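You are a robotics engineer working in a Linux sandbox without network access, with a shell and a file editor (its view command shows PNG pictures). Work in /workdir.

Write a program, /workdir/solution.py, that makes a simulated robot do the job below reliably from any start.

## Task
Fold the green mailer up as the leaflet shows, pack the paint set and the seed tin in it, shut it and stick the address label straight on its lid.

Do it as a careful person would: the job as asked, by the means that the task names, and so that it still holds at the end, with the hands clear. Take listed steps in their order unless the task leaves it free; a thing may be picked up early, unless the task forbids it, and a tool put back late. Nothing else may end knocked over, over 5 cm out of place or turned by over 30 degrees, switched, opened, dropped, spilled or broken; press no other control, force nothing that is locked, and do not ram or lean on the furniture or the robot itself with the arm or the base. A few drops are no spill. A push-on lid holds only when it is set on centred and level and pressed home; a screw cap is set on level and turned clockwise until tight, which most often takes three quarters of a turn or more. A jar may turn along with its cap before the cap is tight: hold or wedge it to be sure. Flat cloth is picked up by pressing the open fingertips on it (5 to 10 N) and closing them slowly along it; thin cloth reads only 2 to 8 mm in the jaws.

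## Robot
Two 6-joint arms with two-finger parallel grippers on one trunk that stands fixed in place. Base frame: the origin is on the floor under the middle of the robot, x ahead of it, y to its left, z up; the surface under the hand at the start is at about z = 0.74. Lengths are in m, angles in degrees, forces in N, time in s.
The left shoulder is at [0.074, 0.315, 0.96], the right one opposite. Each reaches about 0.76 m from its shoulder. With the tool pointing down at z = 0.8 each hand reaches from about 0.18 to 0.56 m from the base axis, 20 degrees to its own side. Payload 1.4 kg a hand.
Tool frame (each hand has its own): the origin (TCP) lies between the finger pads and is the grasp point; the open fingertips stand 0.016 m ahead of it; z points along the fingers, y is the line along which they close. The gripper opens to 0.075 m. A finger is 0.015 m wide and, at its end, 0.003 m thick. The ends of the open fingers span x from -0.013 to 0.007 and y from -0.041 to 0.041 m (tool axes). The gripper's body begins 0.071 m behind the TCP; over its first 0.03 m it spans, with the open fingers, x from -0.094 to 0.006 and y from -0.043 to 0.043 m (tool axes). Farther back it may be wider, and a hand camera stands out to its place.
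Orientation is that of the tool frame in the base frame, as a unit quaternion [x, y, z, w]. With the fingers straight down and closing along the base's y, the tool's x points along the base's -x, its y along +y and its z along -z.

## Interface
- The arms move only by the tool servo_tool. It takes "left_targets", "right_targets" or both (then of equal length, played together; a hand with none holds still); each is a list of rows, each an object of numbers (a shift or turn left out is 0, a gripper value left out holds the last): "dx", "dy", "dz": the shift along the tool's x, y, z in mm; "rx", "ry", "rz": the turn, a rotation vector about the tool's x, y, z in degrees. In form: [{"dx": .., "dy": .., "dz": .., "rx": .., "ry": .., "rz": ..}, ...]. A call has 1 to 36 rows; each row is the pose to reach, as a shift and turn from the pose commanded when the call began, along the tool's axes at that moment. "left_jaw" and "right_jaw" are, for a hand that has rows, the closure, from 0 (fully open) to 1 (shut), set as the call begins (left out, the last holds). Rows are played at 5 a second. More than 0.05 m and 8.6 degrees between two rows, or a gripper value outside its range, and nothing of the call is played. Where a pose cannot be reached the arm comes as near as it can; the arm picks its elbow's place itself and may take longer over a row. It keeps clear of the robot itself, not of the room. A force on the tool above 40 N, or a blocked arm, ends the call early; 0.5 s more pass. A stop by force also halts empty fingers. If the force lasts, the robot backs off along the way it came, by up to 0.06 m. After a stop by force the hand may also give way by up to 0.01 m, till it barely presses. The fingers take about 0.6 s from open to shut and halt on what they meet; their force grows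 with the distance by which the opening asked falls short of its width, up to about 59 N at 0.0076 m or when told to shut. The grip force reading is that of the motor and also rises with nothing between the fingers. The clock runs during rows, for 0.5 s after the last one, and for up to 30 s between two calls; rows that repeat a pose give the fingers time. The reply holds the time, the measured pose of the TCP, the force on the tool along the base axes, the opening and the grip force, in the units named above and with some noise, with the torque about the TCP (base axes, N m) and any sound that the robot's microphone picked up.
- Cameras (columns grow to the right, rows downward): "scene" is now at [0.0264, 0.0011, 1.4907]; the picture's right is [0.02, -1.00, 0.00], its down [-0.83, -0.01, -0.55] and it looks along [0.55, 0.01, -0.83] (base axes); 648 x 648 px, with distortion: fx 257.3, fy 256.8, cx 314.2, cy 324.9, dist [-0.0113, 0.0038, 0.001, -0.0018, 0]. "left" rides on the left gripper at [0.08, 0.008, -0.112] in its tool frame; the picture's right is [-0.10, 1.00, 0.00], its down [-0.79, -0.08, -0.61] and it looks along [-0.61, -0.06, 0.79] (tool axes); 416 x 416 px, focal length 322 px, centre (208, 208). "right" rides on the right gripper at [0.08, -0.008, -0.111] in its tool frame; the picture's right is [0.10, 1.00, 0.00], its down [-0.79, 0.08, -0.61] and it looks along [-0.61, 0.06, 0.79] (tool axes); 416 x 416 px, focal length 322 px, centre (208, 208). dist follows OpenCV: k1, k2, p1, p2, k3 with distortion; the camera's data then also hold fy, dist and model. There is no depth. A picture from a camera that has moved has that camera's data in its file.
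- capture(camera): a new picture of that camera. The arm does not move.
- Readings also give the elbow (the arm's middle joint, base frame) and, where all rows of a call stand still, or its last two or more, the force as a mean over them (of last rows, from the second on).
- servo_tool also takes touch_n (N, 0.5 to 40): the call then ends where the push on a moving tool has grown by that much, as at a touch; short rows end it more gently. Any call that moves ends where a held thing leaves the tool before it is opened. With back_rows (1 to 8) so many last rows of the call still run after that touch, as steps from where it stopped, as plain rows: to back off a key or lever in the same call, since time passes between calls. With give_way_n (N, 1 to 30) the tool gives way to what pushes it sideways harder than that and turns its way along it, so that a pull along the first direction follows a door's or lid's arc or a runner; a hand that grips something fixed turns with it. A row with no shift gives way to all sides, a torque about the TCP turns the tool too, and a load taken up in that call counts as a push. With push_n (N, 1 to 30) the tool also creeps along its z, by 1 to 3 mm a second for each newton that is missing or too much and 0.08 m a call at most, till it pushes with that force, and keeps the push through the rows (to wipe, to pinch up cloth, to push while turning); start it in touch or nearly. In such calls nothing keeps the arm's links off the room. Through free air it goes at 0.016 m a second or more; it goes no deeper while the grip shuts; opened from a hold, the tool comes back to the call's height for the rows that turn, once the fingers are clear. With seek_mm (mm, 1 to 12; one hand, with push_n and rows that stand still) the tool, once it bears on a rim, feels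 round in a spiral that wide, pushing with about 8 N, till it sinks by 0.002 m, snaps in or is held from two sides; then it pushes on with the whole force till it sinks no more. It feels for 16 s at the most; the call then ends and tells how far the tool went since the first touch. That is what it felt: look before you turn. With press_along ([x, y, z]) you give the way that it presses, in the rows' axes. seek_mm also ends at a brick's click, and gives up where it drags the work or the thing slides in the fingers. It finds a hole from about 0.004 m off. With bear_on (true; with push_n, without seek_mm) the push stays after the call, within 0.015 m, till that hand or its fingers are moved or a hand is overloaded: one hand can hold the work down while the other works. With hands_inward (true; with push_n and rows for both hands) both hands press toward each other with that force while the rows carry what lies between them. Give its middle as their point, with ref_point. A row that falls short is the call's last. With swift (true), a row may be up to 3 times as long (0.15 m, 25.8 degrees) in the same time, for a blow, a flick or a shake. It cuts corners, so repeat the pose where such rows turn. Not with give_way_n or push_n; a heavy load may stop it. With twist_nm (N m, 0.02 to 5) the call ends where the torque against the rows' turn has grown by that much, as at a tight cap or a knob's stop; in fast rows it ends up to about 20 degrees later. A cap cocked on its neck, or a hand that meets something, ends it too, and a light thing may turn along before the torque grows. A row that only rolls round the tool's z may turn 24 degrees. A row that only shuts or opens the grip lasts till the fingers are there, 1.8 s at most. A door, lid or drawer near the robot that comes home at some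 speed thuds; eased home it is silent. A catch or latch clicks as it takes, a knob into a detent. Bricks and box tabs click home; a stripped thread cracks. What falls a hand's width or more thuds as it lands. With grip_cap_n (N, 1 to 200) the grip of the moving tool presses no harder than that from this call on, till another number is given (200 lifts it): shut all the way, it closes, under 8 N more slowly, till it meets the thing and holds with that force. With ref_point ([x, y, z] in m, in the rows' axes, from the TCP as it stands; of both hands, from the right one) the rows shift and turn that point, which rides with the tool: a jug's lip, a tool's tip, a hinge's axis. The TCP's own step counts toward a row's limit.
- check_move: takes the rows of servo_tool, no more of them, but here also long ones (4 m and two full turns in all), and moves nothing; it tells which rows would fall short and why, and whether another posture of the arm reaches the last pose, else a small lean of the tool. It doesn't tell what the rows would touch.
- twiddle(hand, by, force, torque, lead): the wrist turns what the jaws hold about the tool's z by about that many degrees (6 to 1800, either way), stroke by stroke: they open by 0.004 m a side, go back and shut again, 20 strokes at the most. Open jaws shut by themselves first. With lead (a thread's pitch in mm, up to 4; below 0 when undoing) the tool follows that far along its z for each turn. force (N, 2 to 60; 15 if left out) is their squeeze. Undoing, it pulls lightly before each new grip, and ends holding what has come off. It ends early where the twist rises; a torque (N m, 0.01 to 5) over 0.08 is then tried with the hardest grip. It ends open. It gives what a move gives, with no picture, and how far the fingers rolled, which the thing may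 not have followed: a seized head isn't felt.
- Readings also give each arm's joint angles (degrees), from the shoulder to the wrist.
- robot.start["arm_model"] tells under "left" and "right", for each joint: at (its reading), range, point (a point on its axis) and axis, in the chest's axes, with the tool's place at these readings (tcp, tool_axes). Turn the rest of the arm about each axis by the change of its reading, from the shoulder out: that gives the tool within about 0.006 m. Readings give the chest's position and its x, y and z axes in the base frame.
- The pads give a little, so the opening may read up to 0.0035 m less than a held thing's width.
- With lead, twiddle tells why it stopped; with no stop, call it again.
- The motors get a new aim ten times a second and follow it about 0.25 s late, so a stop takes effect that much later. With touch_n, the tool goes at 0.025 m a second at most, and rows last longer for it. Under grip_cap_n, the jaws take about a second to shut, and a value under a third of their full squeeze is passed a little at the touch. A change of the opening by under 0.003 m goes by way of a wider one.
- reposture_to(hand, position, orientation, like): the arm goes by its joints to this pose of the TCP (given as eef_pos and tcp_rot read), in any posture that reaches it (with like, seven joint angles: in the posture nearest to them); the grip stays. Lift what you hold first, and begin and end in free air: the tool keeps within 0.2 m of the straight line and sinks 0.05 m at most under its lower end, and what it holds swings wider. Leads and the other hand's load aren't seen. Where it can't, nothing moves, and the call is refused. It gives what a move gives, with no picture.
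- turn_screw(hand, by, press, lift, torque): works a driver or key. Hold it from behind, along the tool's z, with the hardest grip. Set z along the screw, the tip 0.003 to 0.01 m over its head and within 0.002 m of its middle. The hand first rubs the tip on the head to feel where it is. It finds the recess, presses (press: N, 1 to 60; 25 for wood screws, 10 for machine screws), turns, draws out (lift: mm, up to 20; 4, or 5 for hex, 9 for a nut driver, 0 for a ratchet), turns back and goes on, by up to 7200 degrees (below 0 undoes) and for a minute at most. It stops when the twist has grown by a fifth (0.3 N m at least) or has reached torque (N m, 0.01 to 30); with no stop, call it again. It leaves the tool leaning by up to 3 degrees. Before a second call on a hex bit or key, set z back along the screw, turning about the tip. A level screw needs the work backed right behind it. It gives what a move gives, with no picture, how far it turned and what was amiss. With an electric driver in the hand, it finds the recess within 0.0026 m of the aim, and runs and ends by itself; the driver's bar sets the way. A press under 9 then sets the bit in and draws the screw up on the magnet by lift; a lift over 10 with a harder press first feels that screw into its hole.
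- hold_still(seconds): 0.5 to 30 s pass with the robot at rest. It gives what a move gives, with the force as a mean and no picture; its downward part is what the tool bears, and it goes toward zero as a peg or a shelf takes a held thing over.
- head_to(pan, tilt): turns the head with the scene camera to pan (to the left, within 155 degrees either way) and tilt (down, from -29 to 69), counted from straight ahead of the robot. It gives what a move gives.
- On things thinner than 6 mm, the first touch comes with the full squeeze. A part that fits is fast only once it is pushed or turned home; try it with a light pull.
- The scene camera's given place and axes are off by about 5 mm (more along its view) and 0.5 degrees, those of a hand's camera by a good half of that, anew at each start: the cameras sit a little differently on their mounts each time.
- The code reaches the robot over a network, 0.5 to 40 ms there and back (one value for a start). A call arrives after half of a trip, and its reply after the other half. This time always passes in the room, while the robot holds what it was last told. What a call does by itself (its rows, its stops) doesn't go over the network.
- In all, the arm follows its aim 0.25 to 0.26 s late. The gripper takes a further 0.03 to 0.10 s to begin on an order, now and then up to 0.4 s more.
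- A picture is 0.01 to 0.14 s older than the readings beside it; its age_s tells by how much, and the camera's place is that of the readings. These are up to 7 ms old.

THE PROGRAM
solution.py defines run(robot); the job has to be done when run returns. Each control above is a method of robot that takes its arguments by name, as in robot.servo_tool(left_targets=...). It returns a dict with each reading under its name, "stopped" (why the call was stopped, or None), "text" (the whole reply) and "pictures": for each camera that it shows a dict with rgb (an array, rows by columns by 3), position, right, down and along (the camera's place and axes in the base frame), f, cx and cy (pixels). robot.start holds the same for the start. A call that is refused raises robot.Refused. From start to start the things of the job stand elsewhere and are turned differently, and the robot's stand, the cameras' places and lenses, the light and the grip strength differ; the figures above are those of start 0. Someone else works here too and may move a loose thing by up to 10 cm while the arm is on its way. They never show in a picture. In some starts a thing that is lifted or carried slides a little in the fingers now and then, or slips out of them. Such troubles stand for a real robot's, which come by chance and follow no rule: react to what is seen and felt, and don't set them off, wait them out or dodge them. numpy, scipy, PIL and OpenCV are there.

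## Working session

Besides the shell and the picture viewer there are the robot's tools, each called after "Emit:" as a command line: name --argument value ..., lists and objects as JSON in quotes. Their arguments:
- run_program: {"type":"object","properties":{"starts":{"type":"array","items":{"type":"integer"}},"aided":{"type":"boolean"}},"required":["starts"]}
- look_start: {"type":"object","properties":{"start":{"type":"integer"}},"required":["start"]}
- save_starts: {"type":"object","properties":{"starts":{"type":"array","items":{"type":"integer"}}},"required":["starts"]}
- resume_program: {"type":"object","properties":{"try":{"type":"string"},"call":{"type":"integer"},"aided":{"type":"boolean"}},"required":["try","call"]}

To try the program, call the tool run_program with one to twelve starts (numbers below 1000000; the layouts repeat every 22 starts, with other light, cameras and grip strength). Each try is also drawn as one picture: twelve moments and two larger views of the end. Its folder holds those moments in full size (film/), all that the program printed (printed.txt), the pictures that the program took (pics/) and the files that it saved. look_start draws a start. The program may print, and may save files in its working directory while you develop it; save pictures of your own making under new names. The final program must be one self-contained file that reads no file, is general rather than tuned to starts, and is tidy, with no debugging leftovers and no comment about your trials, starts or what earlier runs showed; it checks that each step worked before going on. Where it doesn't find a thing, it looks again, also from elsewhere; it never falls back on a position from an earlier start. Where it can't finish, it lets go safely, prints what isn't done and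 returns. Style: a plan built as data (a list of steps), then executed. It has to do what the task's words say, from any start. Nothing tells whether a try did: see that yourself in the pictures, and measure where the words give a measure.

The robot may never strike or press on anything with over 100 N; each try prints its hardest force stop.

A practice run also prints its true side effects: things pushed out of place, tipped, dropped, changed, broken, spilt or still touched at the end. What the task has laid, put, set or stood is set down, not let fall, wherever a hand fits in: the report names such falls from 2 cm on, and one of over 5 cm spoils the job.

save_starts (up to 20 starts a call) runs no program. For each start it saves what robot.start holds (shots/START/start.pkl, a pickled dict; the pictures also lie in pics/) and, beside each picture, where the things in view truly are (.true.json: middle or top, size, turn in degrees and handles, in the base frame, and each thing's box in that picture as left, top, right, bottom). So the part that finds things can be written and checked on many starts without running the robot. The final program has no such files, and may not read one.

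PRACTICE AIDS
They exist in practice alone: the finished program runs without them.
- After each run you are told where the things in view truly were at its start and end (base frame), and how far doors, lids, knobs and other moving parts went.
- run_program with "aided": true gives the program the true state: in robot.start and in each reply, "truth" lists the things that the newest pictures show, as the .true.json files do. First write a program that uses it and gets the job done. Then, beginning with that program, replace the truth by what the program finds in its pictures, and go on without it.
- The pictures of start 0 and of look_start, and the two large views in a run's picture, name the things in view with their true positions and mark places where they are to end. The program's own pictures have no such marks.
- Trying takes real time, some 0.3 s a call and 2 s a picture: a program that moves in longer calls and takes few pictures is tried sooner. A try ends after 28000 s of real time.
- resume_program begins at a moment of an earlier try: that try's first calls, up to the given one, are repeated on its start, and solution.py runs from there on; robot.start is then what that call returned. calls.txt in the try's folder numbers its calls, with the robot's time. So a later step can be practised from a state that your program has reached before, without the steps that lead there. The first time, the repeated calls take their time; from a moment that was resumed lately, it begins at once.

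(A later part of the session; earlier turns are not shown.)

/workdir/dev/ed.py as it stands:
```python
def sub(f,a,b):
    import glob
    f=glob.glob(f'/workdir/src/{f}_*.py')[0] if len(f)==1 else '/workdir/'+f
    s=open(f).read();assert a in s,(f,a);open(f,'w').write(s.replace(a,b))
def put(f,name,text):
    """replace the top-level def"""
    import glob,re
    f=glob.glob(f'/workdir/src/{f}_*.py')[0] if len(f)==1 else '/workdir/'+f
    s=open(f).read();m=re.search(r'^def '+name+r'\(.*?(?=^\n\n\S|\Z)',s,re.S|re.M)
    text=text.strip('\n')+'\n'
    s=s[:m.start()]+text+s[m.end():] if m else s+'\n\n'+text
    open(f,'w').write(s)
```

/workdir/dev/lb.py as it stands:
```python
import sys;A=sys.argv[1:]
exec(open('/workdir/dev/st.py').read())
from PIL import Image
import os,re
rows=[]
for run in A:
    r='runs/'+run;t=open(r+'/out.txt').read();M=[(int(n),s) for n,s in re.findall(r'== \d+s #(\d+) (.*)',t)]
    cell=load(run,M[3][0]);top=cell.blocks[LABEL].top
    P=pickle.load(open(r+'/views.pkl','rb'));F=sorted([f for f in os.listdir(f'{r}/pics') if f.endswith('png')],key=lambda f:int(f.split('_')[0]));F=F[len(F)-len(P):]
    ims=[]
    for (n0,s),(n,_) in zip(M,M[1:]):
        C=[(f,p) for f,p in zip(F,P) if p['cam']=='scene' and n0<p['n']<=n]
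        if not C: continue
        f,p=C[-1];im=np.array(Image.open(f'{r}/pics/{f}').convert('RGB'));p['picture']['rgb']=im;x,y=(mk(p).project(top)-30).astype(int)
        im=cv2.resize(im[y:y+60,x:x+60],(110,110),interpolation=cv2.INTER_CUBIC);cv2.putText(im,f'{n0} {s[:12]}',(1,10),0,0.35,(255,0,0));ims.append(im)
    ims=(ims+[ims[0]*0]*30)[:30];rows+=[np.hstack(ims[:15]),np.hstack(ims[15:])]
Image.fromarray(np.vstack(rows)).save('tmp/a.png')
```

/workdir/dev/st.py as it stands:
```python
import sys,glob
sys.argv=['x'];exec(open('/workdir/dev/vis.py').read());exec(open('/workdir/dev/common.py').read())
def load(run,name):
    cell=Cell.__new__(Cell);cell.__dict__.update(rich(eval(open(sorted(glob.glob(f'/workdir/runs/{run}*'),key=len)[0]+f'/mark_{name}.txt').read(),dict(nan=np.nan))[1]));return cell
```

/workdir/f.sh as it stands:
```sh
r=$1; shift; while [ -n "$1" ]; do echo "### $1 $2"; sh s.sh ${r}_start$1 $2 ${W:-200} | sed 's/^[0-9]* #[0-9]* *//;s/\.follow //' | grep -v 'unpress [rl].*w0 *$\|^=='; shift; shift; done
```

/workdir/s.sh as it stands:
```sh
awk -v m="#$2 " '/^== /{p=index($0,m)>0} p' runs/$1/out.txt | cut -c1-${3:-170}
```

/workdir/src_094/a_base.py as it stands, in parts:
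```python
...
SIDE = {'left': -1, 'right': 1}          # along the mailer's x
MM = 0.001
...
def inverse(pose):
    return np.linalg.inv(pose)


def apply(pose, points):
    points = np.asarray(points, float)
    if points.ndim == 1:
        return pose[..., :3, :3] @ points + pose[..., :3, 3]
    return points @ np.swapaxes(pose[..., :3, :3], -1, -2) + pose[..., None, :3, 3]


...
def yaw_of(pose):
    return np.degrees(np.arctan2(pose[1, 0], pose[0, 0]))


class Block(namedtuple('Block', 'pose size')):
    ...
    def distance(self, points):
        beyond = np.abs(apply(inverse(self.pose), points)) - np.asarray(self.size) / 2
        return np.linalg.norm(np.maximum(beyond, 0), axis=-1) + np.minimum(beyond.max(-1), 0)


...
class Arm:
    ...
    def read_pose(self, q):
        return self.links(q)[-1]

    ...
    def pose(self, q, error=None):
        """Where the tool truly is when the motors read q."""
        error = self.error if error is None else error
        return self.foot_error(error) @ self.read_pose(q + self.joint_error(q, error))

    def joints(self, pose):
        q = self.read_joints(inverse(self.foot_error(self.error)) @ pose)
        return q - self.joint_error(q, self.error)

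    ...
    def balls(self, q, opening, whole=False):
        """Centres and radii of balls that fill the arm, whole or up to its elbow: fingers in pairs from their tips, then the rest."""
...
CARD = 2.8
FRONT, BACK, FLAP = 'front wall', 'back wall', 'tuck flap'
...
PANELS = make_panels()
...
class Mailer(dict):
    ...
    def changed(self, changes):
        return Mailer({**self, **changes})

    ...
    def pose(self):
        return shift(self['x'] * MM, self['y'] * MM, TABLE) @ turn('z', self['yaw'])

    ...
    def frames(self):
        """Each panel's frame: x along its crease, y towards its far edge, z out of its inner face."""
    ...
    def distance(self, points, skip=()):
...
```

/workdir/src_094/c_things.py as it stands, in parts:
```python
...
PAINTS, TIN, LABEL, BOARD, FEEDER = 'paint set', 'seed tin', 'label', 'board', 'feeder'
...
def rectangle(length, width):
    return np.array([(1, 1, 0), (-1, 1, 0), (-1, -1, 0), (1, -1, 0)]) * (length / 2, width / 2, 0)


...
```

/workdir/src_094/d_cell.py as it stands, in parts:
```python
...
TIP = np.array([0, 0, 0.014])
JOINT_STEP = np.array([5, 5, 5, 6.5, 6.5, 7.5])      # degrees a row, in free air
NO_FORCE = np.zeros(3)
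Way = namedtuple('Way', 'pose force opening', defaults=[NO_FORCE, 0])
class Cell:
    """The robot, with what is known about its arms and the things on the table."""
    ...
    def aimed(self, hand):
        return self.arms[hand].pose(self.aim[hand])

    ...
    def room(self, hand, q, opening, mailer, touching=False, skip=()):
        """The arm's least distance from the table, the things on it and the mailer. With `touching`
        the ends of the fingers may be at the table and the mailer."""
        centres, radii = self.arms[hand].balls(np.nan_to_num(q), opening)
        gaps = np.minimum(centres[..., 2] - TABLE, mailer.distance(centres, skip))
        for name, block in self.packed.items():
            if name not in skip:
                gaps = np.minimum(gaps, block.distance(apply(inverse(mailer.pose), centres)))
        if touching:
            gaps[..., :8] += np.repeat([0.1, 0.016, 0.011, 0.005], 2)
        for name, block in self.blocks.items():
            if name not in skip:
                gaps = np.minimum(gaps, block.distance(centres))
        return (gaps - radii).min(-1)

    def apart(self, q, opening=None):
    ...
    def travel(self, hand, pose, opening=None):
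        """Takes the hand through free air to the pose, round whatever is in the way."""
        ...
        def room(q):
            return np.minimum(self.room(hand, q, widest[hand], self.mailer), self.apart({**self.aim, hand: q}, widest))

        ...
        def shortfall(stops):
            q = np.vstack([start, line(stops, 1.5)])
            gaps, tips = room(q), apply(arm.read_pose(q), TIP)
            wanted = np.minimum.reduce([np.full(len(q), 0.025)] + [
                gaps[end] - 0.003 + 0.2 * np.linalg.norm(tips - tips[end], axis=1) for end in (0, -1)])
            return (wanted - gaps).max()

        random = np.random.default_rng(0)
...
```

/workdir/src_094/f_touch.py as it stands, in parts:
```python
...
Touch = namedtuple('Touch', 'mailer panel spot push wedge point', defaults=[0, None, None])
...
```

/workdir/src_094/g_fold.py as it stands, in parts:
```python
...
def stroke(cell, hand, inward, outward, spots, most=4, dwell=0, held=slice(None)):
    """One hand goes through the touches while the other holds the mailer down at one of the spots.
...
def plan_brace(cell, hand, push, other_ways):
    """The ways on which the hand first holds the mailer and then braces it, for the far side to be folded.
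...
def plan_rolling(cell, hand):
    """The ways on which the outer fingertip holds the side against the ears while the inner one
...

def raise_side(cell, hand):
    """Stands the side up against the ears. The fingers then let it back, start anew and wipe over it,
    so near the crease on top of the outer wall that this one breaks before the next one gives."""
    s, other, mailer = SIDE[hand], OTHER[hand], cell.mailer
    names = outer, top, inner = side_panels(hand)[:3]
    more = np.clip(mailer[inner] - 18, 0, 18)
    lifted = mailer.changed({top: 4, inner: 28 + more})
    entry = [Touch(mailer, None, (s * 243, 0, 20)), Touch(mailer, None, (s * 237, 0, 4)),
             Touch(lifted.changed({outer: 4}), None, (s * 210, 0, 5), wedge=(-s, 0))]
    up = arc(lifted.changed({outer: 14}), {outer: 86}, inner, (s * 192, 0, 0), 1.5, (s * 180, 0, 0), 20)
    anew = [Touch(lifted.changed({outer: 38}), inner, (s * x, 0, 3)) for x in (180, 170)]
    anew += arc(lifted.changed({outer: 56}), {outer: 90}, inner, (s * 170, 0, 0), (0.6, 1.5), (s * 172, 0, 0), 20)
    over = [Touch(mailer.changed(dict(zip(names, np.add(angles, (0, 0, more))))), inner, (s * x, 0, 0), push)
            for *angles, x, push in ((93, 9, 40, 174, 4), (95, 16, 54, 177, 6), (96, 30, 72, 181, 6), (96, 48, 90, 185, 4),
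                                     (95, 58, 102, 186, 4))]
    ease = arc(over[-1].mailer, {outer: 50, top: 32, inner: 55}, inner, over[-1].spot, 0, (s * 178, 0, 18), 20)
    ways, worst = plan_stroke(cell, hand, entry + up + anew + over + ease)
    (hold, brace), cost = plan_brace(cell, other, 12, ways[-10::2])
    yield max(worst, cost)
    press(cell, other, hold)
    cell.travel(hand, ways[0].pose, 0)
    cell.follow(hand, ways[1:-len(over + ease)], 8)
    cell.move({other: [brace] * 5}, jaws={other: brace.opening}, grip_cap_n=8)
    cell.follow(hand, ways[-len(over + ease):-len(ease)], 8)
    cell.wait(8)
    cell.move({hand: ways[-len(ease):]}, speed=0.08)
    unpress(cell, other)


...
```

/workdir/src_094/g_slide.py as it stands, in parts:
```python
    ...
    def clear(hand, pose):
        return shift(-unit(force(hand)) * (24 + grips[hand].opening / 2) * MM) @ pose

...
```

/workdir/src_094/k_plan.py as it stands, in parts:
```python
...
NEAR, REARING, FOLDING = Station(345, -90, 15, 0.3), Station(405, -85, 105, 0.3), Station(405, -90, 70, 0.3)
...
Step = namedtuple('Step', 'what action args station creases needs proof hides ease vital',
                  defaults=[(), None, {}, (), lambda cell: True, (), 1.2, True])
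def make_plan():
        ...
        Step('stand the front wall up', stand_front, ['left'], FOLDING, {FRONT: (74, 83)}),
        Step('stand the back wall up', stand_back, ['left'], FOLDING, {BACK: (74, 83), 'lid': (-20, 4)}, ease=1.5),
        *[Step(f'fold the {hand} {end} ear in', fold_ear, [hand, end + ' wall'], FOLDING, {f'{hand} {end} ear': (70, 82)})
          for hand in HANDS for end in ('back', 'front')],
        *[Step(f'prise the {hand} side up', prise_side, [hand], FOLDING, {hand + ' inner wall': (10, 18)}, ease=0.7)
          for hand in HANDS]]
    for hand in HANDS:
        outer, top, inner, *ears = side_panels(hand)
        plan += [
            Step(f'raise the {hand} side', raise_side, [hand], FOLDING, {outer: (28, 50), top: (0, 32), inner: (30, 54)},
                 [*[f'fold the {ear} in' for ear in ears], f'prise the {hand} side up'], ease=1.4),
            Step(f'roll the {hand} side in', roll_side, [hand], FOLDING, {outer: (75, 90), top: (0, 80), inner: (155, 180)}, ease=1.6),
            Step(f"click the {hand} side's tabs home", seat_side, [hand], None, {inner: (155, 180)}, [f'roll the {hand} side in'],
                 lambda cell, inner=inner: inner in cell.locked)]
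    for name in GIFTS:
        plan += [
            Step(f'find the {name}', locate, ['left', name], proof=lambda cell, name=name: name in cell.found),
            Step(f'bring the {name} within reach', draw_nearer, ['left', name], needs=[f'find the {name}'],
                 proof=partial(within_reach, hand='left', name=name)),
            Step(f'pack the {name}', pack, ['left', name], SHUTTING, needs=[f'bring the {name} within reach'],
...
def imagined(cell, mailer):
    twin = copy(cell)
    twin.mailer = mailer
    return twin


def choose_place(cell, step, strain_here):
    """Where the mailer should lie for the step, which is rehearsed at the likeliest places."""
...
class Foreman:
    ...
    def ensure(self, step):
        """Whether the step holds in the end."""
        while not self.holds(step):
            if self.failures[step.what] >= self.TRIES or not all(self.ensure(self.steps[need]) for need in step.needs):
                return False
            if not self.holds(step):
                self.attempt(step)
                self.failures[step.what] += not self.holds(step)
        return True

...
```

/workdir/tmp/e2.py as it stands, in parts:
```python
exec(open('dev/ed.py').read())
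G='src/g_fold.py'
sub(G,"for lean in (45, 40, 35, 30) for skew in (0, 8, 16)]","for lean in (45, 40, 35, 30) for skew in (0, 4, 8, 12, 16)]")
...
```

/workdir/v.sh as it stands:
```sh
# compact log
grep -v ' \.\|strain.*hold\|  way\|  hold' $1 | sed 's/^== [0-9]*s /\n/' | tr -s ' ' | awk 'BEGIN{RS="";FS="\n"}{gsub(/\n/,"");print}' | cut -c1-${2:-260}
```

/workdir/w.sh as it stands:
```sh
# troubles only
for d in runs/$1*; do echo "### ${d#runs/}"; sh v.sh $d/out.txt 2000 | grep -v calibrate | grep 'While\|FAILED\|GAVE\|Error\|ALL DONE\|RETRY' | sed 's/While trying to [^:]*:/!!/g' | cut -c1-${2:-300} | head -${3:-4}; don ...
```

View /workdir/tmp/a.png

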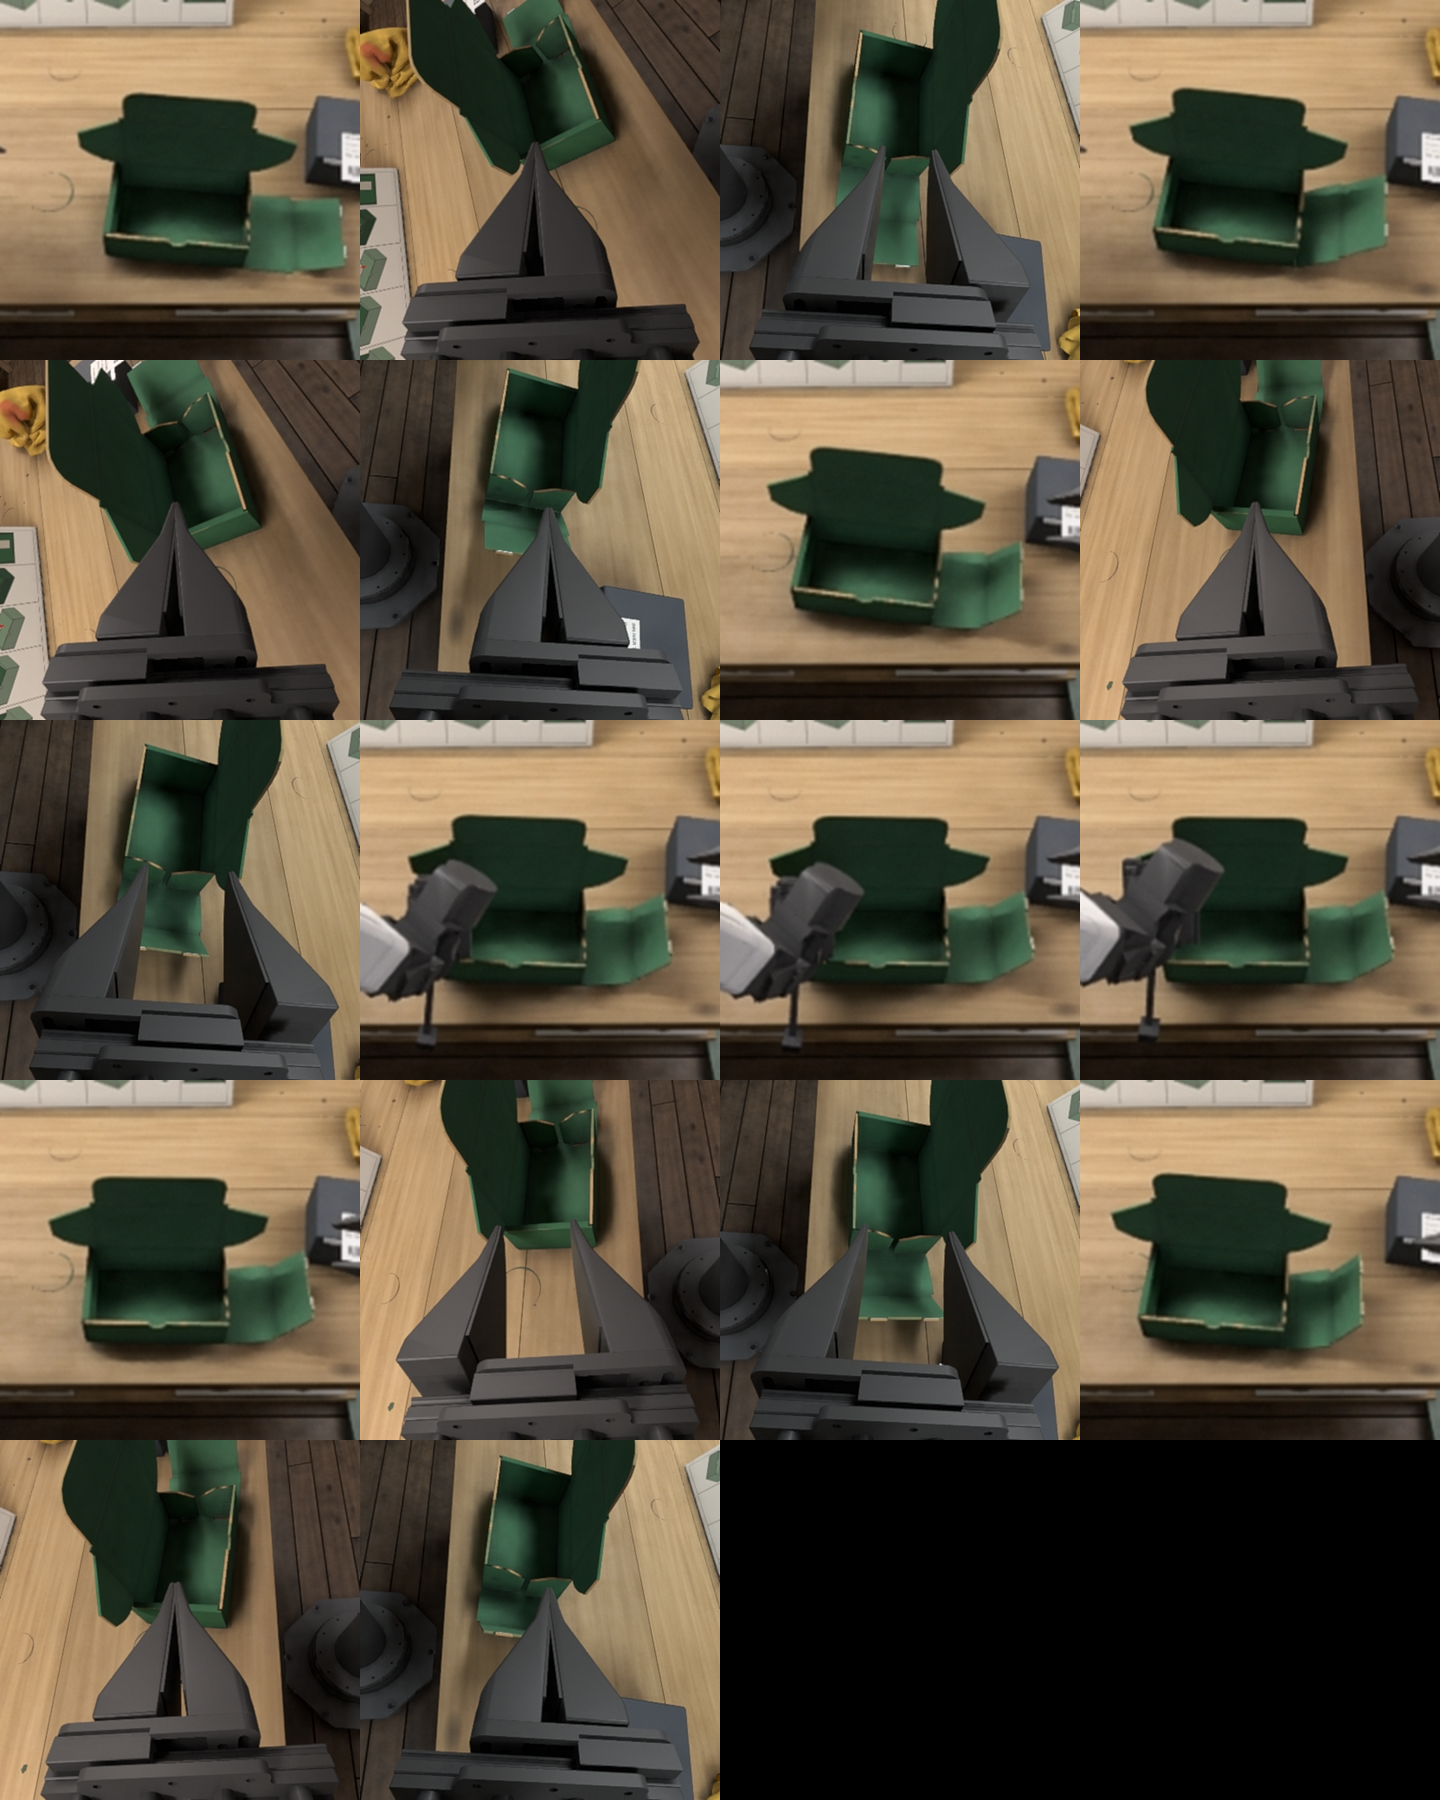

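```bash
cd /workdir; cat > tmp/q.py <<'E'
exec(open('/workdir/dev/st.py').read())
import re
for r in sorted(glob.glob('runs/09[34]_*')):
    t=open(r+'/out.txt').read();M=[(int(n),s) for n,s in re.findall(r'== \d+s #(\d+) (.*)',t)]
    out=[]
    for n,s in M:
        if 'raise_side' in s or ('raise' in s and 'side' in s):
            c=load(r[5:],n);m=c.mailer;h='left' if 'left' in s else 'right'
            fr=m.frames()[h+' lid wing'];P=apply(inverse(m.pose)@fr,PANELS[h+' lid wing'].outline)/MM
            out.append(f"{h[0]}{n} B{m[BACK]:.0f} lid{m['lid']:.0f} w{m[h+' lid wing']:.0f} y{P[:,1].min():.0f}")
    print(r[5:],' | '.join(out))
E
python3 tmp/q.py; W=170 sh f.sh 094 45 $(grep -o '#[0-9]* .*raise.*side.*' runs/094_start45/out.txt | tail -1 | cut -d' ' -f1 | tr -d '#'); grep '^== ' runs/094_start60/out.txt
```

```text
093_start22 l642 B81 lid-1 w24 y53 | r850 B85 lid-1 w-0 y62
093_start26 l713 B76 lid0 w24 y63 | l790 B81 lid-0 w17 y59 | r968 B86 lid2 w-1 y60
093_start27 l1173 B74 lid3 w32 y58 | r1369 B90 lid1 w0 y54
093_start28 l650 B77 lid-0 w27 y59 | r850 B88 lid-2 w0 y59
093_start31 l989 B74 lid-1 w23 y68 | r1213 B90 lid-1 w-1 y56
093_start33 l682 B77 lid0 w22 y62 | r850 B88 lid-2 w0 y59
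093_start35 l648 B77 lid-1 w25 y60 | r858 B84 lid-1 w-0 y63
093_start37 l661 B73 lid-1 w22 y69 | r869 B90 lid-1 w-1 y57
093_start40 l722 B74 lid-0 w25 y65 | r933 B87 lid-2 w-1 y60
093_start41 l627 B72 lid-0 w20 y72 | r790 B87 lid-0 w-1 y60
093_start42 l760 B71 lid2 w24 y69 | l838 B81 lid2 w1 y66 | l907 B81 lid2 w0 y66 | r1064 B91 lid1 w-0 y53
093_start43 l643 B75 lid-0 w24 y64 | r797 B88 lid-2 w0 y59
094_start45 l787 B77 lid2 w20 y62 | r937 B89 lid1 w-0 y56
094_start46 l786 B72 lid-0 w25 y68 | r898 B91 lid0 w-0 y53
094_start47 l616 B79 lid-0 w23 y57 | r738 B85 lid-2 w-0 y62
094_start49 l866 B73 lid2 w24 y65 | r984 B87 lid-0 w0 y60
094_start51 l719 B72 lid0 w27 y67 | r923 B85 lid0 w2 y62
094_start52 l734 B75 lid-1 w25 y64 | r852 B87 lid-1 w1 y60
094_start54 l581 B69 lid-0 w23 y73 | r697 B84 lid1 w0 y63 | r724 B84 lid1 w-0 y63
094_start55 l643 B78 lid0 w26 y56 | r759 B87 lid-2 w-0 y60
094_start56 l677 B74 lid-1 w25 y65 | r789 B86 lid-0 w0 y61
094_start58 l692 B79 lid0 w22 y57 | r808 B89 lid-2 w-1 y58
094_start60 l661 B80 lid3 w21 y55 | l709 B82 lid3 w14 y58 | r825 B91 lid1 w-1 y51 | r906 B89 lid4 w-0 y52 | r986 B89 lid3 w0 y52 | r1063 B90 lid2 w0 y52
094_start61 l718 B75 lid-2 w27 y63 | r880 B88 lid-1 w1 y59
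### 45 1013
== 0s #0 survey 
== 9s #8 calibrate left 
== 82s #52 calibrate right 
== 154s #96 prise_wing left 
== 247s #174 crease_front left 
== 370s #240 raise_back left 
== 451s #285 stand_front left 
== 552s #339 stand_back left 
== 664s #385 fold_ear left back wall 
== 742s #423 fold_ear left front wall 
== 820s #465 fold_ear right back wall 
== 960s #537 fold_ear right front wall 
== 1034s #579 prise_side left 
== 1093s #620 prise_side right 
== 1154s #661 raise_side left 
== 1209s #709 raise_side left RETRY
== 1272s #763 roll_side left 
== 1343s #811 seat_side left 
== 1363s #825 raise_side right 
== 1426s #871 prise_side right RETRY
== 1502s #906 raise_side right RETRY
== 1620s #986 raise_side right RETRY
== 1736s #1063 raise_side right RETRY
```

```bash
cd /workdir; cat > tmp/e.py <<'E'
exec(open('/workdir/dev/ed.py').read())
sub('d',"""JOINT_STEP =""","""BERTHS = {LABEL: 0.018, FEEDER: 0.005}   # the label lies loose, so the arms keep this much farther off
JOINT_STEP =""")
sub('d',"gaps = np.minimum(gaps, block.distance(centres))","gaps = np.minimum(gaps, block.distance(centres) - BERTHS.get(name, 0))")
sub('src/g_fold.py',"def raise_side(cell, hand):",'''def wing_clear(cell, hand):
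    """Whether the lid's wing stands behind the way on which the side rises."""
    wing = hand + ' lid wing'
    return apply(inverse(cell.mailer.pose) @ cell.mailer.frames()[wing], PANELS[wing].outline)[:, 1].min() > 55.5 * MM


def lean_lid(cell, hand):
    """Pushes the upright lid back a little."""
    s, mailer = SIDE[hand], cell.mailer

    def touch(angle, gap):
        state = mailer.changed({BACK: mailer[BACK] - angle, 'lid': mailer['lid'] - 1.7 * angle})
        lid = inverse(mailer.pose) @ state.frames()['lid'] @ inverse(PANELS['lid'].hinge)
        return Touch(state, None, apply(lid, np.array([s * 62, 190, CARD + gap]) * MM) / MM, point=(-s * 0.4, 1, -1))

    touches = [touch(0, 22), touch(0, 3), touch(4, 3), touch(8, 3)]
    yield from stroke(cell, hand, touches, touches[-2::-1], [(-s * 55, -10), (-s * 40, -10), (-s * 55, 10)], dwell=10)


def raise_side(cell, hand):''')
sub('k',"""        plan += [
            Step(f'raise the {hand} side',""","""        plan += [
            Step(f'lean the lid off the {hand} side', lean_lid, [hand], FOLDING, proof=partial(wing_clear, hand=hand),
                 ease=3, vital=False),
            Step(f'raise the {hand} side',""")
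sub('k',"f'prise the {hand} side up'], ease=1.4),","f'prise the {hand} side up', f'lean the lid off the {hand} side'], ease=1.4),")
sub('k',"""not all(self.ensure(self.steps[need]) for need in step.needs):
                return False""","""not all(self.ensure(need) or not need.vital for need in needs):
                return False""")
sub('k','''        """Whether the step holds in the end."""
''','''        """Whether the step holds in the end."""
        needs = [self.steps[what] for what in step.needs]
''')
E
python3 tmp/e.py; grep -n BERTH src/*; cat dev/vis.py | head -20; grep -n "def terms" -A22 dev/common.py
```

```text
src/d_cell.py:12:BERTHS = {LABEL: 0.018, FEEDER: 0.005}   # the label lies loose, so the arms keep this much farther off
src/d_cell.py:110:                gaps = np.minimum(gaps, block.distance(centres) - BERTHS.get(name, 0))
src/h_pack.py:5:BERTH = {PAINTS: -42, TIN: 36}           # along the mailer's x
src/h_pack.py:74:        drops = [[Way(above(grasp(mailer.at(BERTH[name], y, CARD + height / 2) @ turn('z', 90 + yaw), tilt), z), opening=width + 10)
src/h_pack.py:164:    there = mailer.at(BERTH[name], 6, CARD + height / 2) @ turn('z', 90)
import sys,glob,pickle,time
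exec(''.join(open(f).read() for f in sorted(glob.glob('/workdir/src/*.py')))+open('/workdir/dev/wrap.py').read())
def groups(run):
    P=pickle.load(open(glob.glob(f'/workdir/runs/{run}*')[0]+'/views.pkl','rb'));G={}
    for p in P:
        if 'watch' in p: G.setdefault(p['watch'],[]).append(p)
    return G
def mk(p):
    v=View(p['picture'],p['pose'],p['balls']);v.joints=None if p['cam']=='scene' else 1;return v
def truth(g):
    T={}
    for p in g:
        T.update({n:p['true'][n] for n in SH if 'green mailer '+n in p['fresh']})
        if 'green mailer' in p['fresh']: T.update({n:p['true'][n] for n in ('x','y','yaw')})
    return T
def draw(v,m,S=520):
    c=v.project(m.at(0,40,30)[:3,3]);w=200 if v.joints is None else 416
    x,y=(c-w/2).astype(int) if v.joints is None else (0,0)
    im=cv2.resize(v.lens['rgb'][y:y+w,x:x+w,::-1],(S,S),interpolation=cv2.INTER_CUBIC)
    for p in visible_rims(v,m.stack())[2]: cv2.circle(im,tuple(((p-(x,y)+.5)*S/w).astype(int).tolist()),1,(0,0,255),-1)
```

```bash
cd /workdir; sed -i 's/BERTHS/MARGINS/g' src/d_cell.py; cat > tmp/q.py <<'E'
import sys;A=sys.argv[1:]
exec(open('/workdir/dev/st.py').read())
import re
plan=make_plan()
for r in A:
    t=open('runs/'+r+'/out.txt').read();M=[(int(n),s) for n,s in re.findall(r'== \d+s #(\d+) (.*)',t)]
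    out=[]
    for n,s in M[3:]:
        st=[p for p in plan if (p.action.__name__+' '+' '.join(p.args)).strip()==s.strip()]
        if not st or not st[0].station or ('right' not in s and 'prise' not in s): continue
        st=st[0]
        try: c=load(r,n)
        except Exception as e: continue
        if LABEL not in c.blocks: continue
        w=next(st.action(c,*st.args));t0=time.time()
        p=choose_place(c,st,w);o=f'{s[:18]} {w:.1f}'
        if p is not c.mailer: o+=f" ({c.mailer['x']:.0f},{c.mailer['y']:.0f},{c.mailer['yaw']:.0f})->({p['x']:.0f},{p['y']:.0f},{p['yaw']:.0f}) {next(st.action(imagined(c,p),*st.args)):.1f} {time.time()-t0:.0f}s"
        out.append(o)
    print(r,' | '.join(out),flush=True)
E
cat > tmp/q2.py <<'E'
exec(open('/workdir/dev/st.py').read())
for r,n,h in (('094_start60',825,'right'),('094_start60',906,'right'),('094_start60',661,'left'),('094_start46',898,'right'),('093_start27',1369,'right'),('093_start42',1064,'right')):
    c=load(r,n);print(r,n,wing_clear(c,h),next(lean_lid(c,h)))
E
export OMP_NUM_THREADS=1; (timeout 100 python3 tmp/q.py 094_start49 094_start45 | grep ^09 > tmp/o1 &  (python3 tmp/q2.py;  timeout 90 python3 tmp/q.py 094_start51 093_start42 | grep ^09) > tmp/o2; wait); cat tmp/o1 tmp/o2
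```

```text
094_start49 prise_wing left  2.7 (534,18,76)->(340,0,-90) 0.4 1s | fold_ear right bac 1.3 | fold_ear right fro 0.1 | prise_side left  0.3 | prise_side right  2.4 (413,24,-69)->(410,20,-115) 0.9 6s | raise_side right  4.3 (383,17,-89)->(390,0,-105) 1.3 22s | roll_side right  1.8 | fold_wing right  0.6
lean_lid strain 0.59 hold [lean30@-90 cam@-90] [-55. -10.] push [lean50@-60 cam@-140] [lean50@-60 cam@-130] [lean50@-60 cam@-140]
094_start60 825 False 0.591359806242623
   hold0 0.7 [lean30@-112 cam@-138] J3:52 F#14:11 ap44 sag86
lean_lid strain 0.70 hold [lean30@-112 cam@-138] [-55. -10.] push [lean50@-60 cam@-130]
094_start60 906 False 0.7023210682736764
lean_lid strain 1.62 hold [lean20@-30 cam@-14] [ 55. -10.] push [lean50@-135 cam@-45] [lean40@-126 cam@-68] [lean50@-135 cam@-45]
094_start60 661 False 1.6171326936375092
lean_lid strain 0.80 hold [lean30@-90 cam@-90] [-55. -10.] push [lean50@-45 cam@-135] [lean60@-51 cam@-130] [lean50@-45 cam@-135]
094_start46 898 False 0.8041869780958966
lean_lid strain 0.79 hold [lean30@-90 cam@-90] [-55. -10.] push [lean50@-45 cam@-135] [lean60@-51 cam@-130] [lean50@-45 cam@-135]
093_start27 1369 False 0.7896911154179891
lean_lid strain 0.76 hold [lean30@-90 cam@-90] [-55. -10.] push [lean50@-45 cam@-135] [lean50@-45 cam@-125] [lean50@-45 cam@-135]
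093_start42 1064 False 0.7582648250300863
094_start51 prise_wing left  99.0 (520,116,151)->(340,-10,-90) 0.4 1s | fold_ear right bac 2.0 (394,-31,-98)->(400,30,-95) 0.8 45s | fold_ear right fro 0.2 | prise_side left  0.1 | prise_side right  1.7 (401,-10,-89)->(400,0,-100) 0.4 3s | raise_side right  1.2 | roll_side right  1.2 | fold_wing right  0.7
```

```bash
cd /workdir; cat > tmp/q2.py <<'E'
exec(open('/workdir/dev/st.py').read())
c=load('094_start49',1063);print({k:round(v) for k,v in c.mailer.items()});print(c.blocks[LABEL].top,yaw_of(c.blocks[LABEL].pose), apply(inverse(c.mailer.pose)@c.blocks[LABEL].pose,rectangle(.05,.076))/MM)
ways,w=plan_rolling(c,'right');arm=c.arms['right']
for way in [Way(c.aimed('right'))]+ways:
    b,r=arm.balls(arm.joints(way.pose),way.opening);d=c.blocks[LABEL].distance(b)-r;print(d.argmin(),round(d.min()/MM),round((c.blocks[FEEDER].distance(b)-r).min()/MM))
E
python3 tmp/q2.py; grep '^== ' runs/094_start49/out.txt | sed -n 12,24p;  W=170 sh f.sh 094 49 984 | cut -c1-200; python3 dev/lb.py 094_start49 093_start27; grep -i "label\|feeder" runs/094_start49/*.txt | grep -v "mark_\|out.txt\|printed" | head -5 | cut -c1-400
```

```text
{'x': 394, 'y': 37, 'yaw': -98, 'front wall': 86, 'back wall': 85, 'lid': 2, 'tuck flap': 2, 'left front ear': 90, 'left back ear': 90, 'left outer wall': 90, 'left inner wall': 180, 'left lid wing': 5, 'right front ear': 91, 'right back ear': 93, 'right outer wall': 45, 'right inner wall': 61, 'right lid wing': -1, 'left wall top': 90, 'right wall top': 32}
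[ 0.4 -0.3  0.8] -98.5 [[316.7 105.   75. ]
 [266.7 105.   75. ]
 [266.6  29.   75. ]
 [316.6  29.   75. ]]
18 111 112
18 29 42
18 62 55
18 77 64
18 104 88
18 132 111
18 147 124
22 155 131
22 156 132
22 159 136
== 1023s #656 fold_ear right front wall 
== 1102s #698 prise_side left 
== 1153s #735 prise_side right 
== 1298s #866 raise_side left 
== 1362s #914 roll_side left 
== 1437s #970 seat_side left 
== 1461s #984 raise_side right 
== 1576s #1063 roll_side right 
== 1656s #1115 seat_side right 
== 1677s #1129 locate left seed tin 
== 1681s #1132 pack left seed tin 
== 1724s #1165 locate left paint set 
== 1728s #1168 pack left paint set 
### 49 984
  strain 2.4 -> slide 400 40 -100 (12s)
.tow r[-90,8,45] e[0,-1,0] F[-0.2,0.2,-0.3] w36 
.tow r[-89,3,37] e[1,-6,-8] F[0.6,0.0,0.4] w9 
.tow r[-106,29,38] e[0,-2,-8] F[-0.0,0.0,0.2] w9 
.tow r[-92,3,79] e[0,0,-1] F[0.3,-0.2,0.2] w36 
  tow [-90, 9] 1x -> 391 34 -99
  seen x=394 y=37 yaw=-98 F=87 Rfe=83 |
.press l[-53,-6,5] e[-3,-6,-2] F[0.1,0.7,-16.8] w0 
r[237,-2,6] e[0,-2,-1] F[-0.2,0.6,-0.6] w0 
r[212,1,19] e[2,1,-2] F[-1.1,0.3,0.1] w0 
r[188,2,36] e[-2,2,4] F[-1.3,0.2,-0.2] w0 
r[171,3,61] e[2,3,1] F[-2.0,-0.3,-0.1] w0 
r[142,2,82] e[-4,1,4] F[-1.0,-0.4,0.3] w0 
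r[121,1,90] e[0,1,2] F[-1.6,-0.1,-1.5] w0 
r[90,1,92] e[-4,1,3] F[-0.6,-0.2,-0.9] w0 
r[162,-1,56] e[0,-1,-2] F[0.3,0.3,0.6] w0 
r[160,-1,46] e[1,-1,-2] F[0.7,-0.2,0.9] w0 
r[139,0,67] e[0,0,1] F[-1.6,0.5,-1.0] w0 
r[114,0,80] e[-3,0,2] F[-1.7,0.2,-0.8] w0 
r[93,-1,81] e[1,-1,-1] F[-2.5,0.4,-1.5] w0 
.raise_side l[-53,-6,5] e[-3,-5,-2] F[0.0,0.7,-16.9] w0 
r[90,-1,79] e[6,-1,-3] F[-5.6,0.7,-5.6] w0 
r[80,-4,76] e[5,-5,-6] F[-3.8,-0.3,-7.3] w0 
r[73,-7,65] e[8,-7,-13] F[0.3,-0.7,-5.2] w0 
r[62,-3,62] e[4,-3,-7] F[1.4,-0.3,-1.3] w0 
r[58,0,61] e[0,0,-1] F[0.9,0.1,-0.9] w0 
.wait l[-53,-6,5] e[-3,-5,-2] F[0.0,0.7,-16.9] w0 r[59,0,61] e[0,0,-1] F[0.8,0.1,-0.9] w0 
.raise_side r[155,0,78] e[0,0,0] F[0.1,-0.2,0.4] w0 
  seen Rfe=91 Rbe=93 Ro=45 Rt=32 Ri=61 |
```

View /workdir/tmp/a.png

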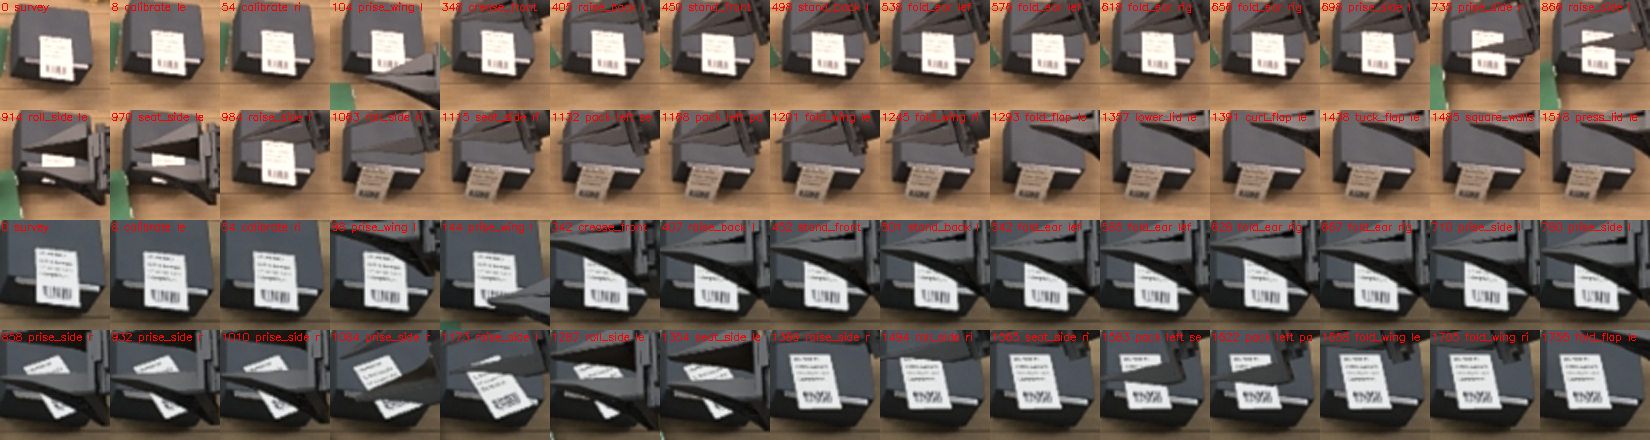

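```bash
cd /workdir; cat > tmp/q2.py <<'E'
exec(open('/workdir/dev/st.py').read())
import re
MARGINS.clear()
c=load('094_start49',1063)
ways,w=plan_rolling(c,'right');arm=c.arms['right']
(hold,brace),_=plan_brace(c,'left',7,ways[-4:]);c.aim['left']=c.arms['left'].joints(hold.pose);c.opening['left']=0
def play(tr,*a,**k):
    for h,t in tr.items():
        for q,_ in t:
            b,r=c.arms[h].balls(q,45);d=c.blocks[LABEL].distance(b)-r;print(h,np.round(q),d.argmin(),round(d.min()/MM),round((c.blocks[FEEDER].distance(b)-r).min()/MM), np.round(apply(inverse(c.arms[h].pose(q))@c.blocks[LABEL].pose,rectangle(.05,.076)[2:])/MM).tolist())
        c.aim[h]=t[-1][0]
c.play=play;c.unsure=set()
Cell.travel.__wrapped__(c,'right',ways[0].pose,45) if hasattr(Cell.travel,'__wrapped__') else c.travel('right',ways[0].pose,45)
for r in ('094_start47','094_start54','094_start58','094_start49','094_start51'):
    t=open('runs/'+r+'/out.txt').read();M=[(int(n),s) for n,s in re.findall(r'== \d+s #(\d+) (.*)',t)];last=None
    for n,s in M[1:]:
        try:b=load(r,n).blocks[LABEL]
        except Exception: continue
        o=(np.round(b.top/MM).tolist(),round(yaw_of(b.pose)))
        if o!=last: print(r,n,s,o)
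        last=o
E
python3 tmp/q2.py; sed -n 1060,1116p runs/094_start49/calls.txt | cut -c1-150 | grep -v check_move; ls runs/094_start49 | grep -v mark_; sh w.sh 094 140 16 | grep -i "moved\|###"
```

```text
right [ -5.  25. 105.  62. -60.  46.] 18 105 106 [[-144.0, -69.0, 28.0], [-162.0, -89.0, -14.0]]
right [ -4.  25. 108.  57. -58.  46.] 18 93 94 [[-130.0, -68.0, 22.0], [-149.0, -89.0, -20.0]]
right [ -3.  25. 110.  51. -56.  46.] 18 80 80 [[-114.0, -67.0, 14.0], [-133.0, -89.0, -27.0]]
right [ -2.  25. 113.  44. -53.  46.] 18 67 68 [[-101.0, -64.0, 5.0], [-120.0, -88.0, -35.0]]
right [ -1.  25. 116.  38. -51.  47.] 18 56 56 [[-89.0, -61.0, -4.0], [-108.0, -87.0, -43.0]]
right [  0.  25. 119.  31. -49.  47.] 13 45 46 [[-80.0, -58.0, -14.0], [-99.0, -85.0, -51.0]]
right [  2.  25. 122.  25. -47.  47.] 13 34 37 [[-72.0, -54.0, -23.0], [-92.0, -83.0, -59.0]]
right [  3.  25. 125.  18. -44.  47.] 13 24 29 [[-67.0, -51.0, -31.0], [-86.0, -81.0, -67.0]]
right [  4.  25. 128.  12. -42.  47.] 13 16 23 [[-63.0, -48.0, -39.0], [-83.0, -79.0, -74.0]]
right [  5.  25. 131.   5. -40.  47.] 13 11 18 [[-62.0, -46.0, -46.0], [-81.0, -77.0, -80.0]]
right [  6.  25. 134.  -1. -37.  47.] 13 8 14 [[-61.0, -44.0, -52.0], [-81.0, -76.0, -86.0]]
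right [  8.  25. 136.  -8. -35.  47.] 13 8 13 [[-62.0, -43.0, -57.0], [-82.0, -75.0, -90.0]]
right [  9.  25. 139. -14. -33.  47.] 18 9 12 [[-64.0, -42.0, -60.0], [-84.0, -75.0, -92.0]]
right [ 10.  26. 142. -21. -31.  47.] 18 9 14 [[-67.0, -43.0, -62.0], [-87.0, -76.0, -93.0]]
right [ 11.  26. 145. -27. -28.  47.] 18 10 16 [[-70.0, -44.0, -62.0], [-90.0, -77.0, -93.0]]
right [ 12.  26. 148. -34. -26.  47.] 18 12 21 [[-73.0, -46.0, -60.0], [-93.0, -80.0, -91.0]]
right [ 14.  26. 151. -40. -24.  47.] 18 16 27 [[-76.0, -49.0, -57.0], [-96.0, -83.0, -88.0]]
right [ 15.  26. 154. -47. -22.  47.] 18 22 35 [[-78.0, -53.0, -52.0], [-99.0, -87.0, -83.0]]
right [ 16.  26. 156. -53. -20.  48.] 18 29 42 [[-79.0, -57.0, -47.0], [-101.0, -91.0, -77.0]]
right [ 16.  26. 156. -53. -20.  48.] 18 29 42 [[-79.0, -57.0, -47.0], [-101.0, -91.0, -77.0]]
094_start47 8 calibrate left  ([454.0, -339.0, 815.0], -81)
094_start47 1275 stick_label right  ([455.0, -344.0, 815.0], -80)
094_start54 8 calibrate left  ([382.0, -403.0, 815.0], -79)
094_start54 1260 stick_label right  ([380.0, -406.0, 815.0], -80)
094_start58 8 calibrate left  ([455.0, -347.0, 815.0], -88)
094_start58 1322 stick_label right  ([456.0, -344.0, 815.0], -87)
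094_start58 1374 stick_label right RETRY ([456.0, -346.0, 815.0], -87)
094_start49 8 calibrate left  ([418.0, -261.0, 815.0], -98)
094_start51 8 calibrate left  ([481.0, -268.0, 815.0], -108)
094_start51 1462 locate_label right RETRY ([374.0, -280.0, 815.0], -130)
1060 1575.8 s servo_tool
1061 1575.8 s capture
1062 1575.8 s capture
1063 1575.8 s capture
1065 1585.3 s servo_tool
1067 1586.8 s servo_tool
1069 1589.1 s servo_tool
1071 1593.8 s servo_tool
1073 1595.8 s servo_tool
1075 1596.7 s servo_tool
1077 1598.0 s servo_tool
1079 1599.1 s servo_tool
1081 1600.5 s servo_tool
1083 1601.6 s servo_tool
1085 1602.5 s servo_tool
1087 1604.0 s servo_tool
1089 1605.2 s servo_tool
1090 1630.8 s hold_still
1092 1631.5 s servo_tool
1094 1633.2 s servo_tool
1096 1634.7 s servo_tool
1098 1636.8 s servo_tool
1100 1638.2 s servo_tool
1102 1639.5 s servo_tool
1104 1641.6 s servo_tool
1106 1643.9 s servo_tool
1108 1649.6 s servo_tool
1110 1654.7 s servo_tool
1112 1655.6 s servo_tool
1113 1655.6 s capture
1114 1655.7 s capture
1115 1655.7 s capture
calls.txt
film
film.png
out.txt
pics
printed.txt
solution.py
views.pkl
### 094_start45
### 094_start46
### 094_start47
#859 pack left seed tin  strain 0.6 !! the seed tin has been moved at Trouble perform pack confirm seen | FAILED
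### 094_start49
### 094_start51
### 094_start52
### 094_start54
### 094_start55
### 094_start56
### 094_start58
### 094_start60
### 094_start61
```

```bash
cd /workdir; cat > tmp/e.py <<'E'
exec(open('/workdir/dev/ed.py').read())
sub('d',"""        for name, block in self.blocks.items():
            if name not in skip:
                gaps = np.minimum(gaps, block.distance(centres) - MARGINS.get(name, 0))
        return (gaps - radii).min(-1)
""","""        return (np.minimum(gaps, self.off_things(centres, skip)) - radii).min(-1)

    def off_things(self, points, skip=()):
        return np.min([block.distance(points) - MARGINS.get(name, 0)
                       for name, block in self.blocks.items() if name not in skip], 0)
""")
sub('d',"""            gaps, tips = room(q), apply(arm.read_pose(q), TIP)
            wanted = np.minimum.reduce([np.full(len(q), 0.025)] + [
                gaps[end] - 0.003 + 0.2 * np.linalg.norm(tips - tips[end], axis=1) for end in (0, -1)])
            return (wanted - gaps).max()
""","""            (centres, radii), tips = arm.balls(q, widest[hand]), apply(arm.read_pose(q), TIP)
            gaps = np.array([room(q), (self.off_things(centres) - radii).min(-1)])
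            wanted = [gaps[:, [end]] - 0.003 + 0.2 * np.linalg.norm(tips - tips[end], axis=1) for end in (0, -1)]
            return (np.minimum(*wanted).clip(max=0.025) - gaps).max()
""")
E
python3 tmp/e.py; sed -i 's/^MARGINS.clear()//; /^for r in/,$d' tmp/q2.py; python3 tmp/q2.py | cut -c1-60; cat dev/sim.py
```

```text
right [ -5.  24. 105.  62. -60.  46.] 18 107 108 [[-145.0, -
right [ -5.  24. 108.  57. -58.  46.] 18 98 99 [[-132.0, -70
right [ -4.  23. 112.  51. -55.  46.] 18 89 90 [[-118.0, -70
right [ -3.  22. 115.  44. -53.  46.] 18 80 81 [[-105.0, -70
right [ -2.  21. 118.  38. -51.  45.] 18 73 74 [[-93.0, -68.
right [ -1.  20. 122.  31. -48.  45.] 13 66 68 [[-83.0, -67.
right [  0.  19. 125.  25. -46.  45.] 13 59 63 [[-75.0, -66.
right [  1.  18. 128.  18. -44.  45.] 13 52 59 [[-68.0, -64.
right [  2.  17. 132.  12. -42.  44.] 13 48 55 [[-62.0, -63.
right [  3.  16. 135.   5. -39.  44.] 11 44 52 [[-58.0, -63.
right [  4.  15. 138.  -1. -37.  44.] 11 41 50 [[-54.0, -63.
right [  5.  14. 142.  -8. -35.  44.] 11 39 50 [[-51.0, -64.
right [  6.  13. 145. -14. -32.  43.] 11 39 51 [[-48.0, -65.
right [  7.  12. 149. -21. -30.  43.] 11 40 50 [[-46.0, -67.
right [  8.  11. 152. -27. -28.  43.] 11 43 50 [[-43.0, -70.
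right [  9.  10. 155. -34. -25.  43.] 7 46 51 [[-40.0, -74.0
right [ 11.  14. 155. -39. -24.  44.] 11 39 50 [[-50.0, -69.
right [ 13.  19. 156. -44. -22.  45.] 13 33 46 [[-61.0, -65.
right [ 15.  23. 156. -49. -21.  47.] 13 29 42 [[-72.0, -60.
right [ 16.  26. 156. -53. -20.  48.] 18 29 42 [[-79.0, -57.
right [ 16.  26. 156. -53. -20.  48.] 18 29 42 [[-79.0, -57.
"""Blind dry run over layouts."""
import sys,os,glob
os.chdir('/workdir/tmp')
exec(''.join(open(f).read() for f in sorted(glob.glob('/workdir/src/*.py')))+open('/workdir/dev/wrap.py').read())
plan_pair=_pp;Cell.move=_move;Cell.wait=_wait
LAY=rich(eval(open('/workdir/dev/layouts.txt').read()))
class Fake:
    class Refused(Exception): pass
    def __init__(s):
        s.start=pickle.load(open('/workdir/shots/16/start.pkl','rb'));s.t=0;s.start.pop('truth',None)
        s.P={h:Arm(h).read_pose(PARK[h]) for h in HANDS};s.w={h:.075 for h in HANDS};s.start.update(s.rep())
    def rep(s):
        o=dict(t=s.t,text='',stopped=None)
        for h in HANDS: o.update({h+'_eef_pos':s.P[h][:3,3],h+'_tcp_rot':Rotation.from_matrix(s.P[h][:3,:3]).as_quat(),h+'_grip_width':s.w[h],h+'_joint angles':[0]*7})
        return o
    def check_move(s,**k): return dict(text='')
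    def hold_still(s,seconds): s.t+=seconds;cell.clicks+=1;return s.rep()
    def reposture_to(s,**k): return s.rep()
    def head_to(s,**k): return s.rep()
    def servo_tool(s,**k):
        for h in HANDS:
            if h+'_targets' in k:
                r=list(k[h+'_targets'][-1].values());s.P[h]=s.P[h]@rigid(np.array(r[:3])/1000,r[3:]);n=len(k[h+'_targets']);assert np.isfinite(r).all()
            if h+'_jaw' in k: s.w[h]=0.075*(1-k[h+'_jaw']) or (NOW[0]=='pack' and ('grip_cap_n' in k or h in cell.taken_from))*SIZES[PAINTS if cell.packed else TIN][1]
        s.t+=n*0.2+0.5;return s.rep()
Cell.joints=lambda s,h:s.aim[h] if h in s.aim else PARK[h]
Cell.push=lambda s,h:s.force[h]
class V: pose=np.eye(4)
Cell.look=lambda s,c:V()
def observe(cell,views=None,hidden=()): return 0
def find_thing(view,name,top,reach):
    if name==LABEL and NOW[0]=='press_label': return Block(shift(top)@turn('z',cell.mailer['yaw']),SIZES[name])
    return cell.blocks.get(name) or Block(shift(top)@shift(0,0,-SIZES[name][2]/2),SIZES[name])
def find_label(*a): return {LABEL:cell.blocks[LABEL]}
def survey(cell):
    yield 0
    cell.mailer=L['mailer'];cell.blocks.update(L['blocks']);cell.table_edge=L['edge']
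def calibrate(cell,h): yield 0
_ch=chart
def chart(cell,goal):
    f=_ch(cell,goal)
    def g(m): p=f(m);AH[:]=[p[3]];return p
    return g
AH=[]
def fit_mailer(v,m,c): return AH.pop() if AH and sys._getframe(1).f_code.co_name=='tow' else m
for n in sys.argv[2:]:
    L=LAY[int(n)];cell=Cell(Spy(Fake()));sys.stdout=open(f'sim{n}.txt','w',buffering=1)
    if sys.argv[1]=='late':
        perform(survey(cell));P=make_plan();k=[s.what for s in P].index('find the seed tin')
        cell.mailer=Mailer(x=max(410,L['edge']*1000+100),y=(L['blocks'][BOARD].top[1]+L['blocks'][LABEL].top[1])*300-20,yaw=-90)
        for s in P[:k]: cell.mailer.update({a:u for a,(_,u) in s.creases.items()})
        cell.boss=[{s.what for s in P[:k]},set(),P[k].what]
    try: work(cell,sys.argv[1] if sys.argv[1] not in('late','all') else None)
    except Exception: traceback.print_exc(file=sys.stdout)
```

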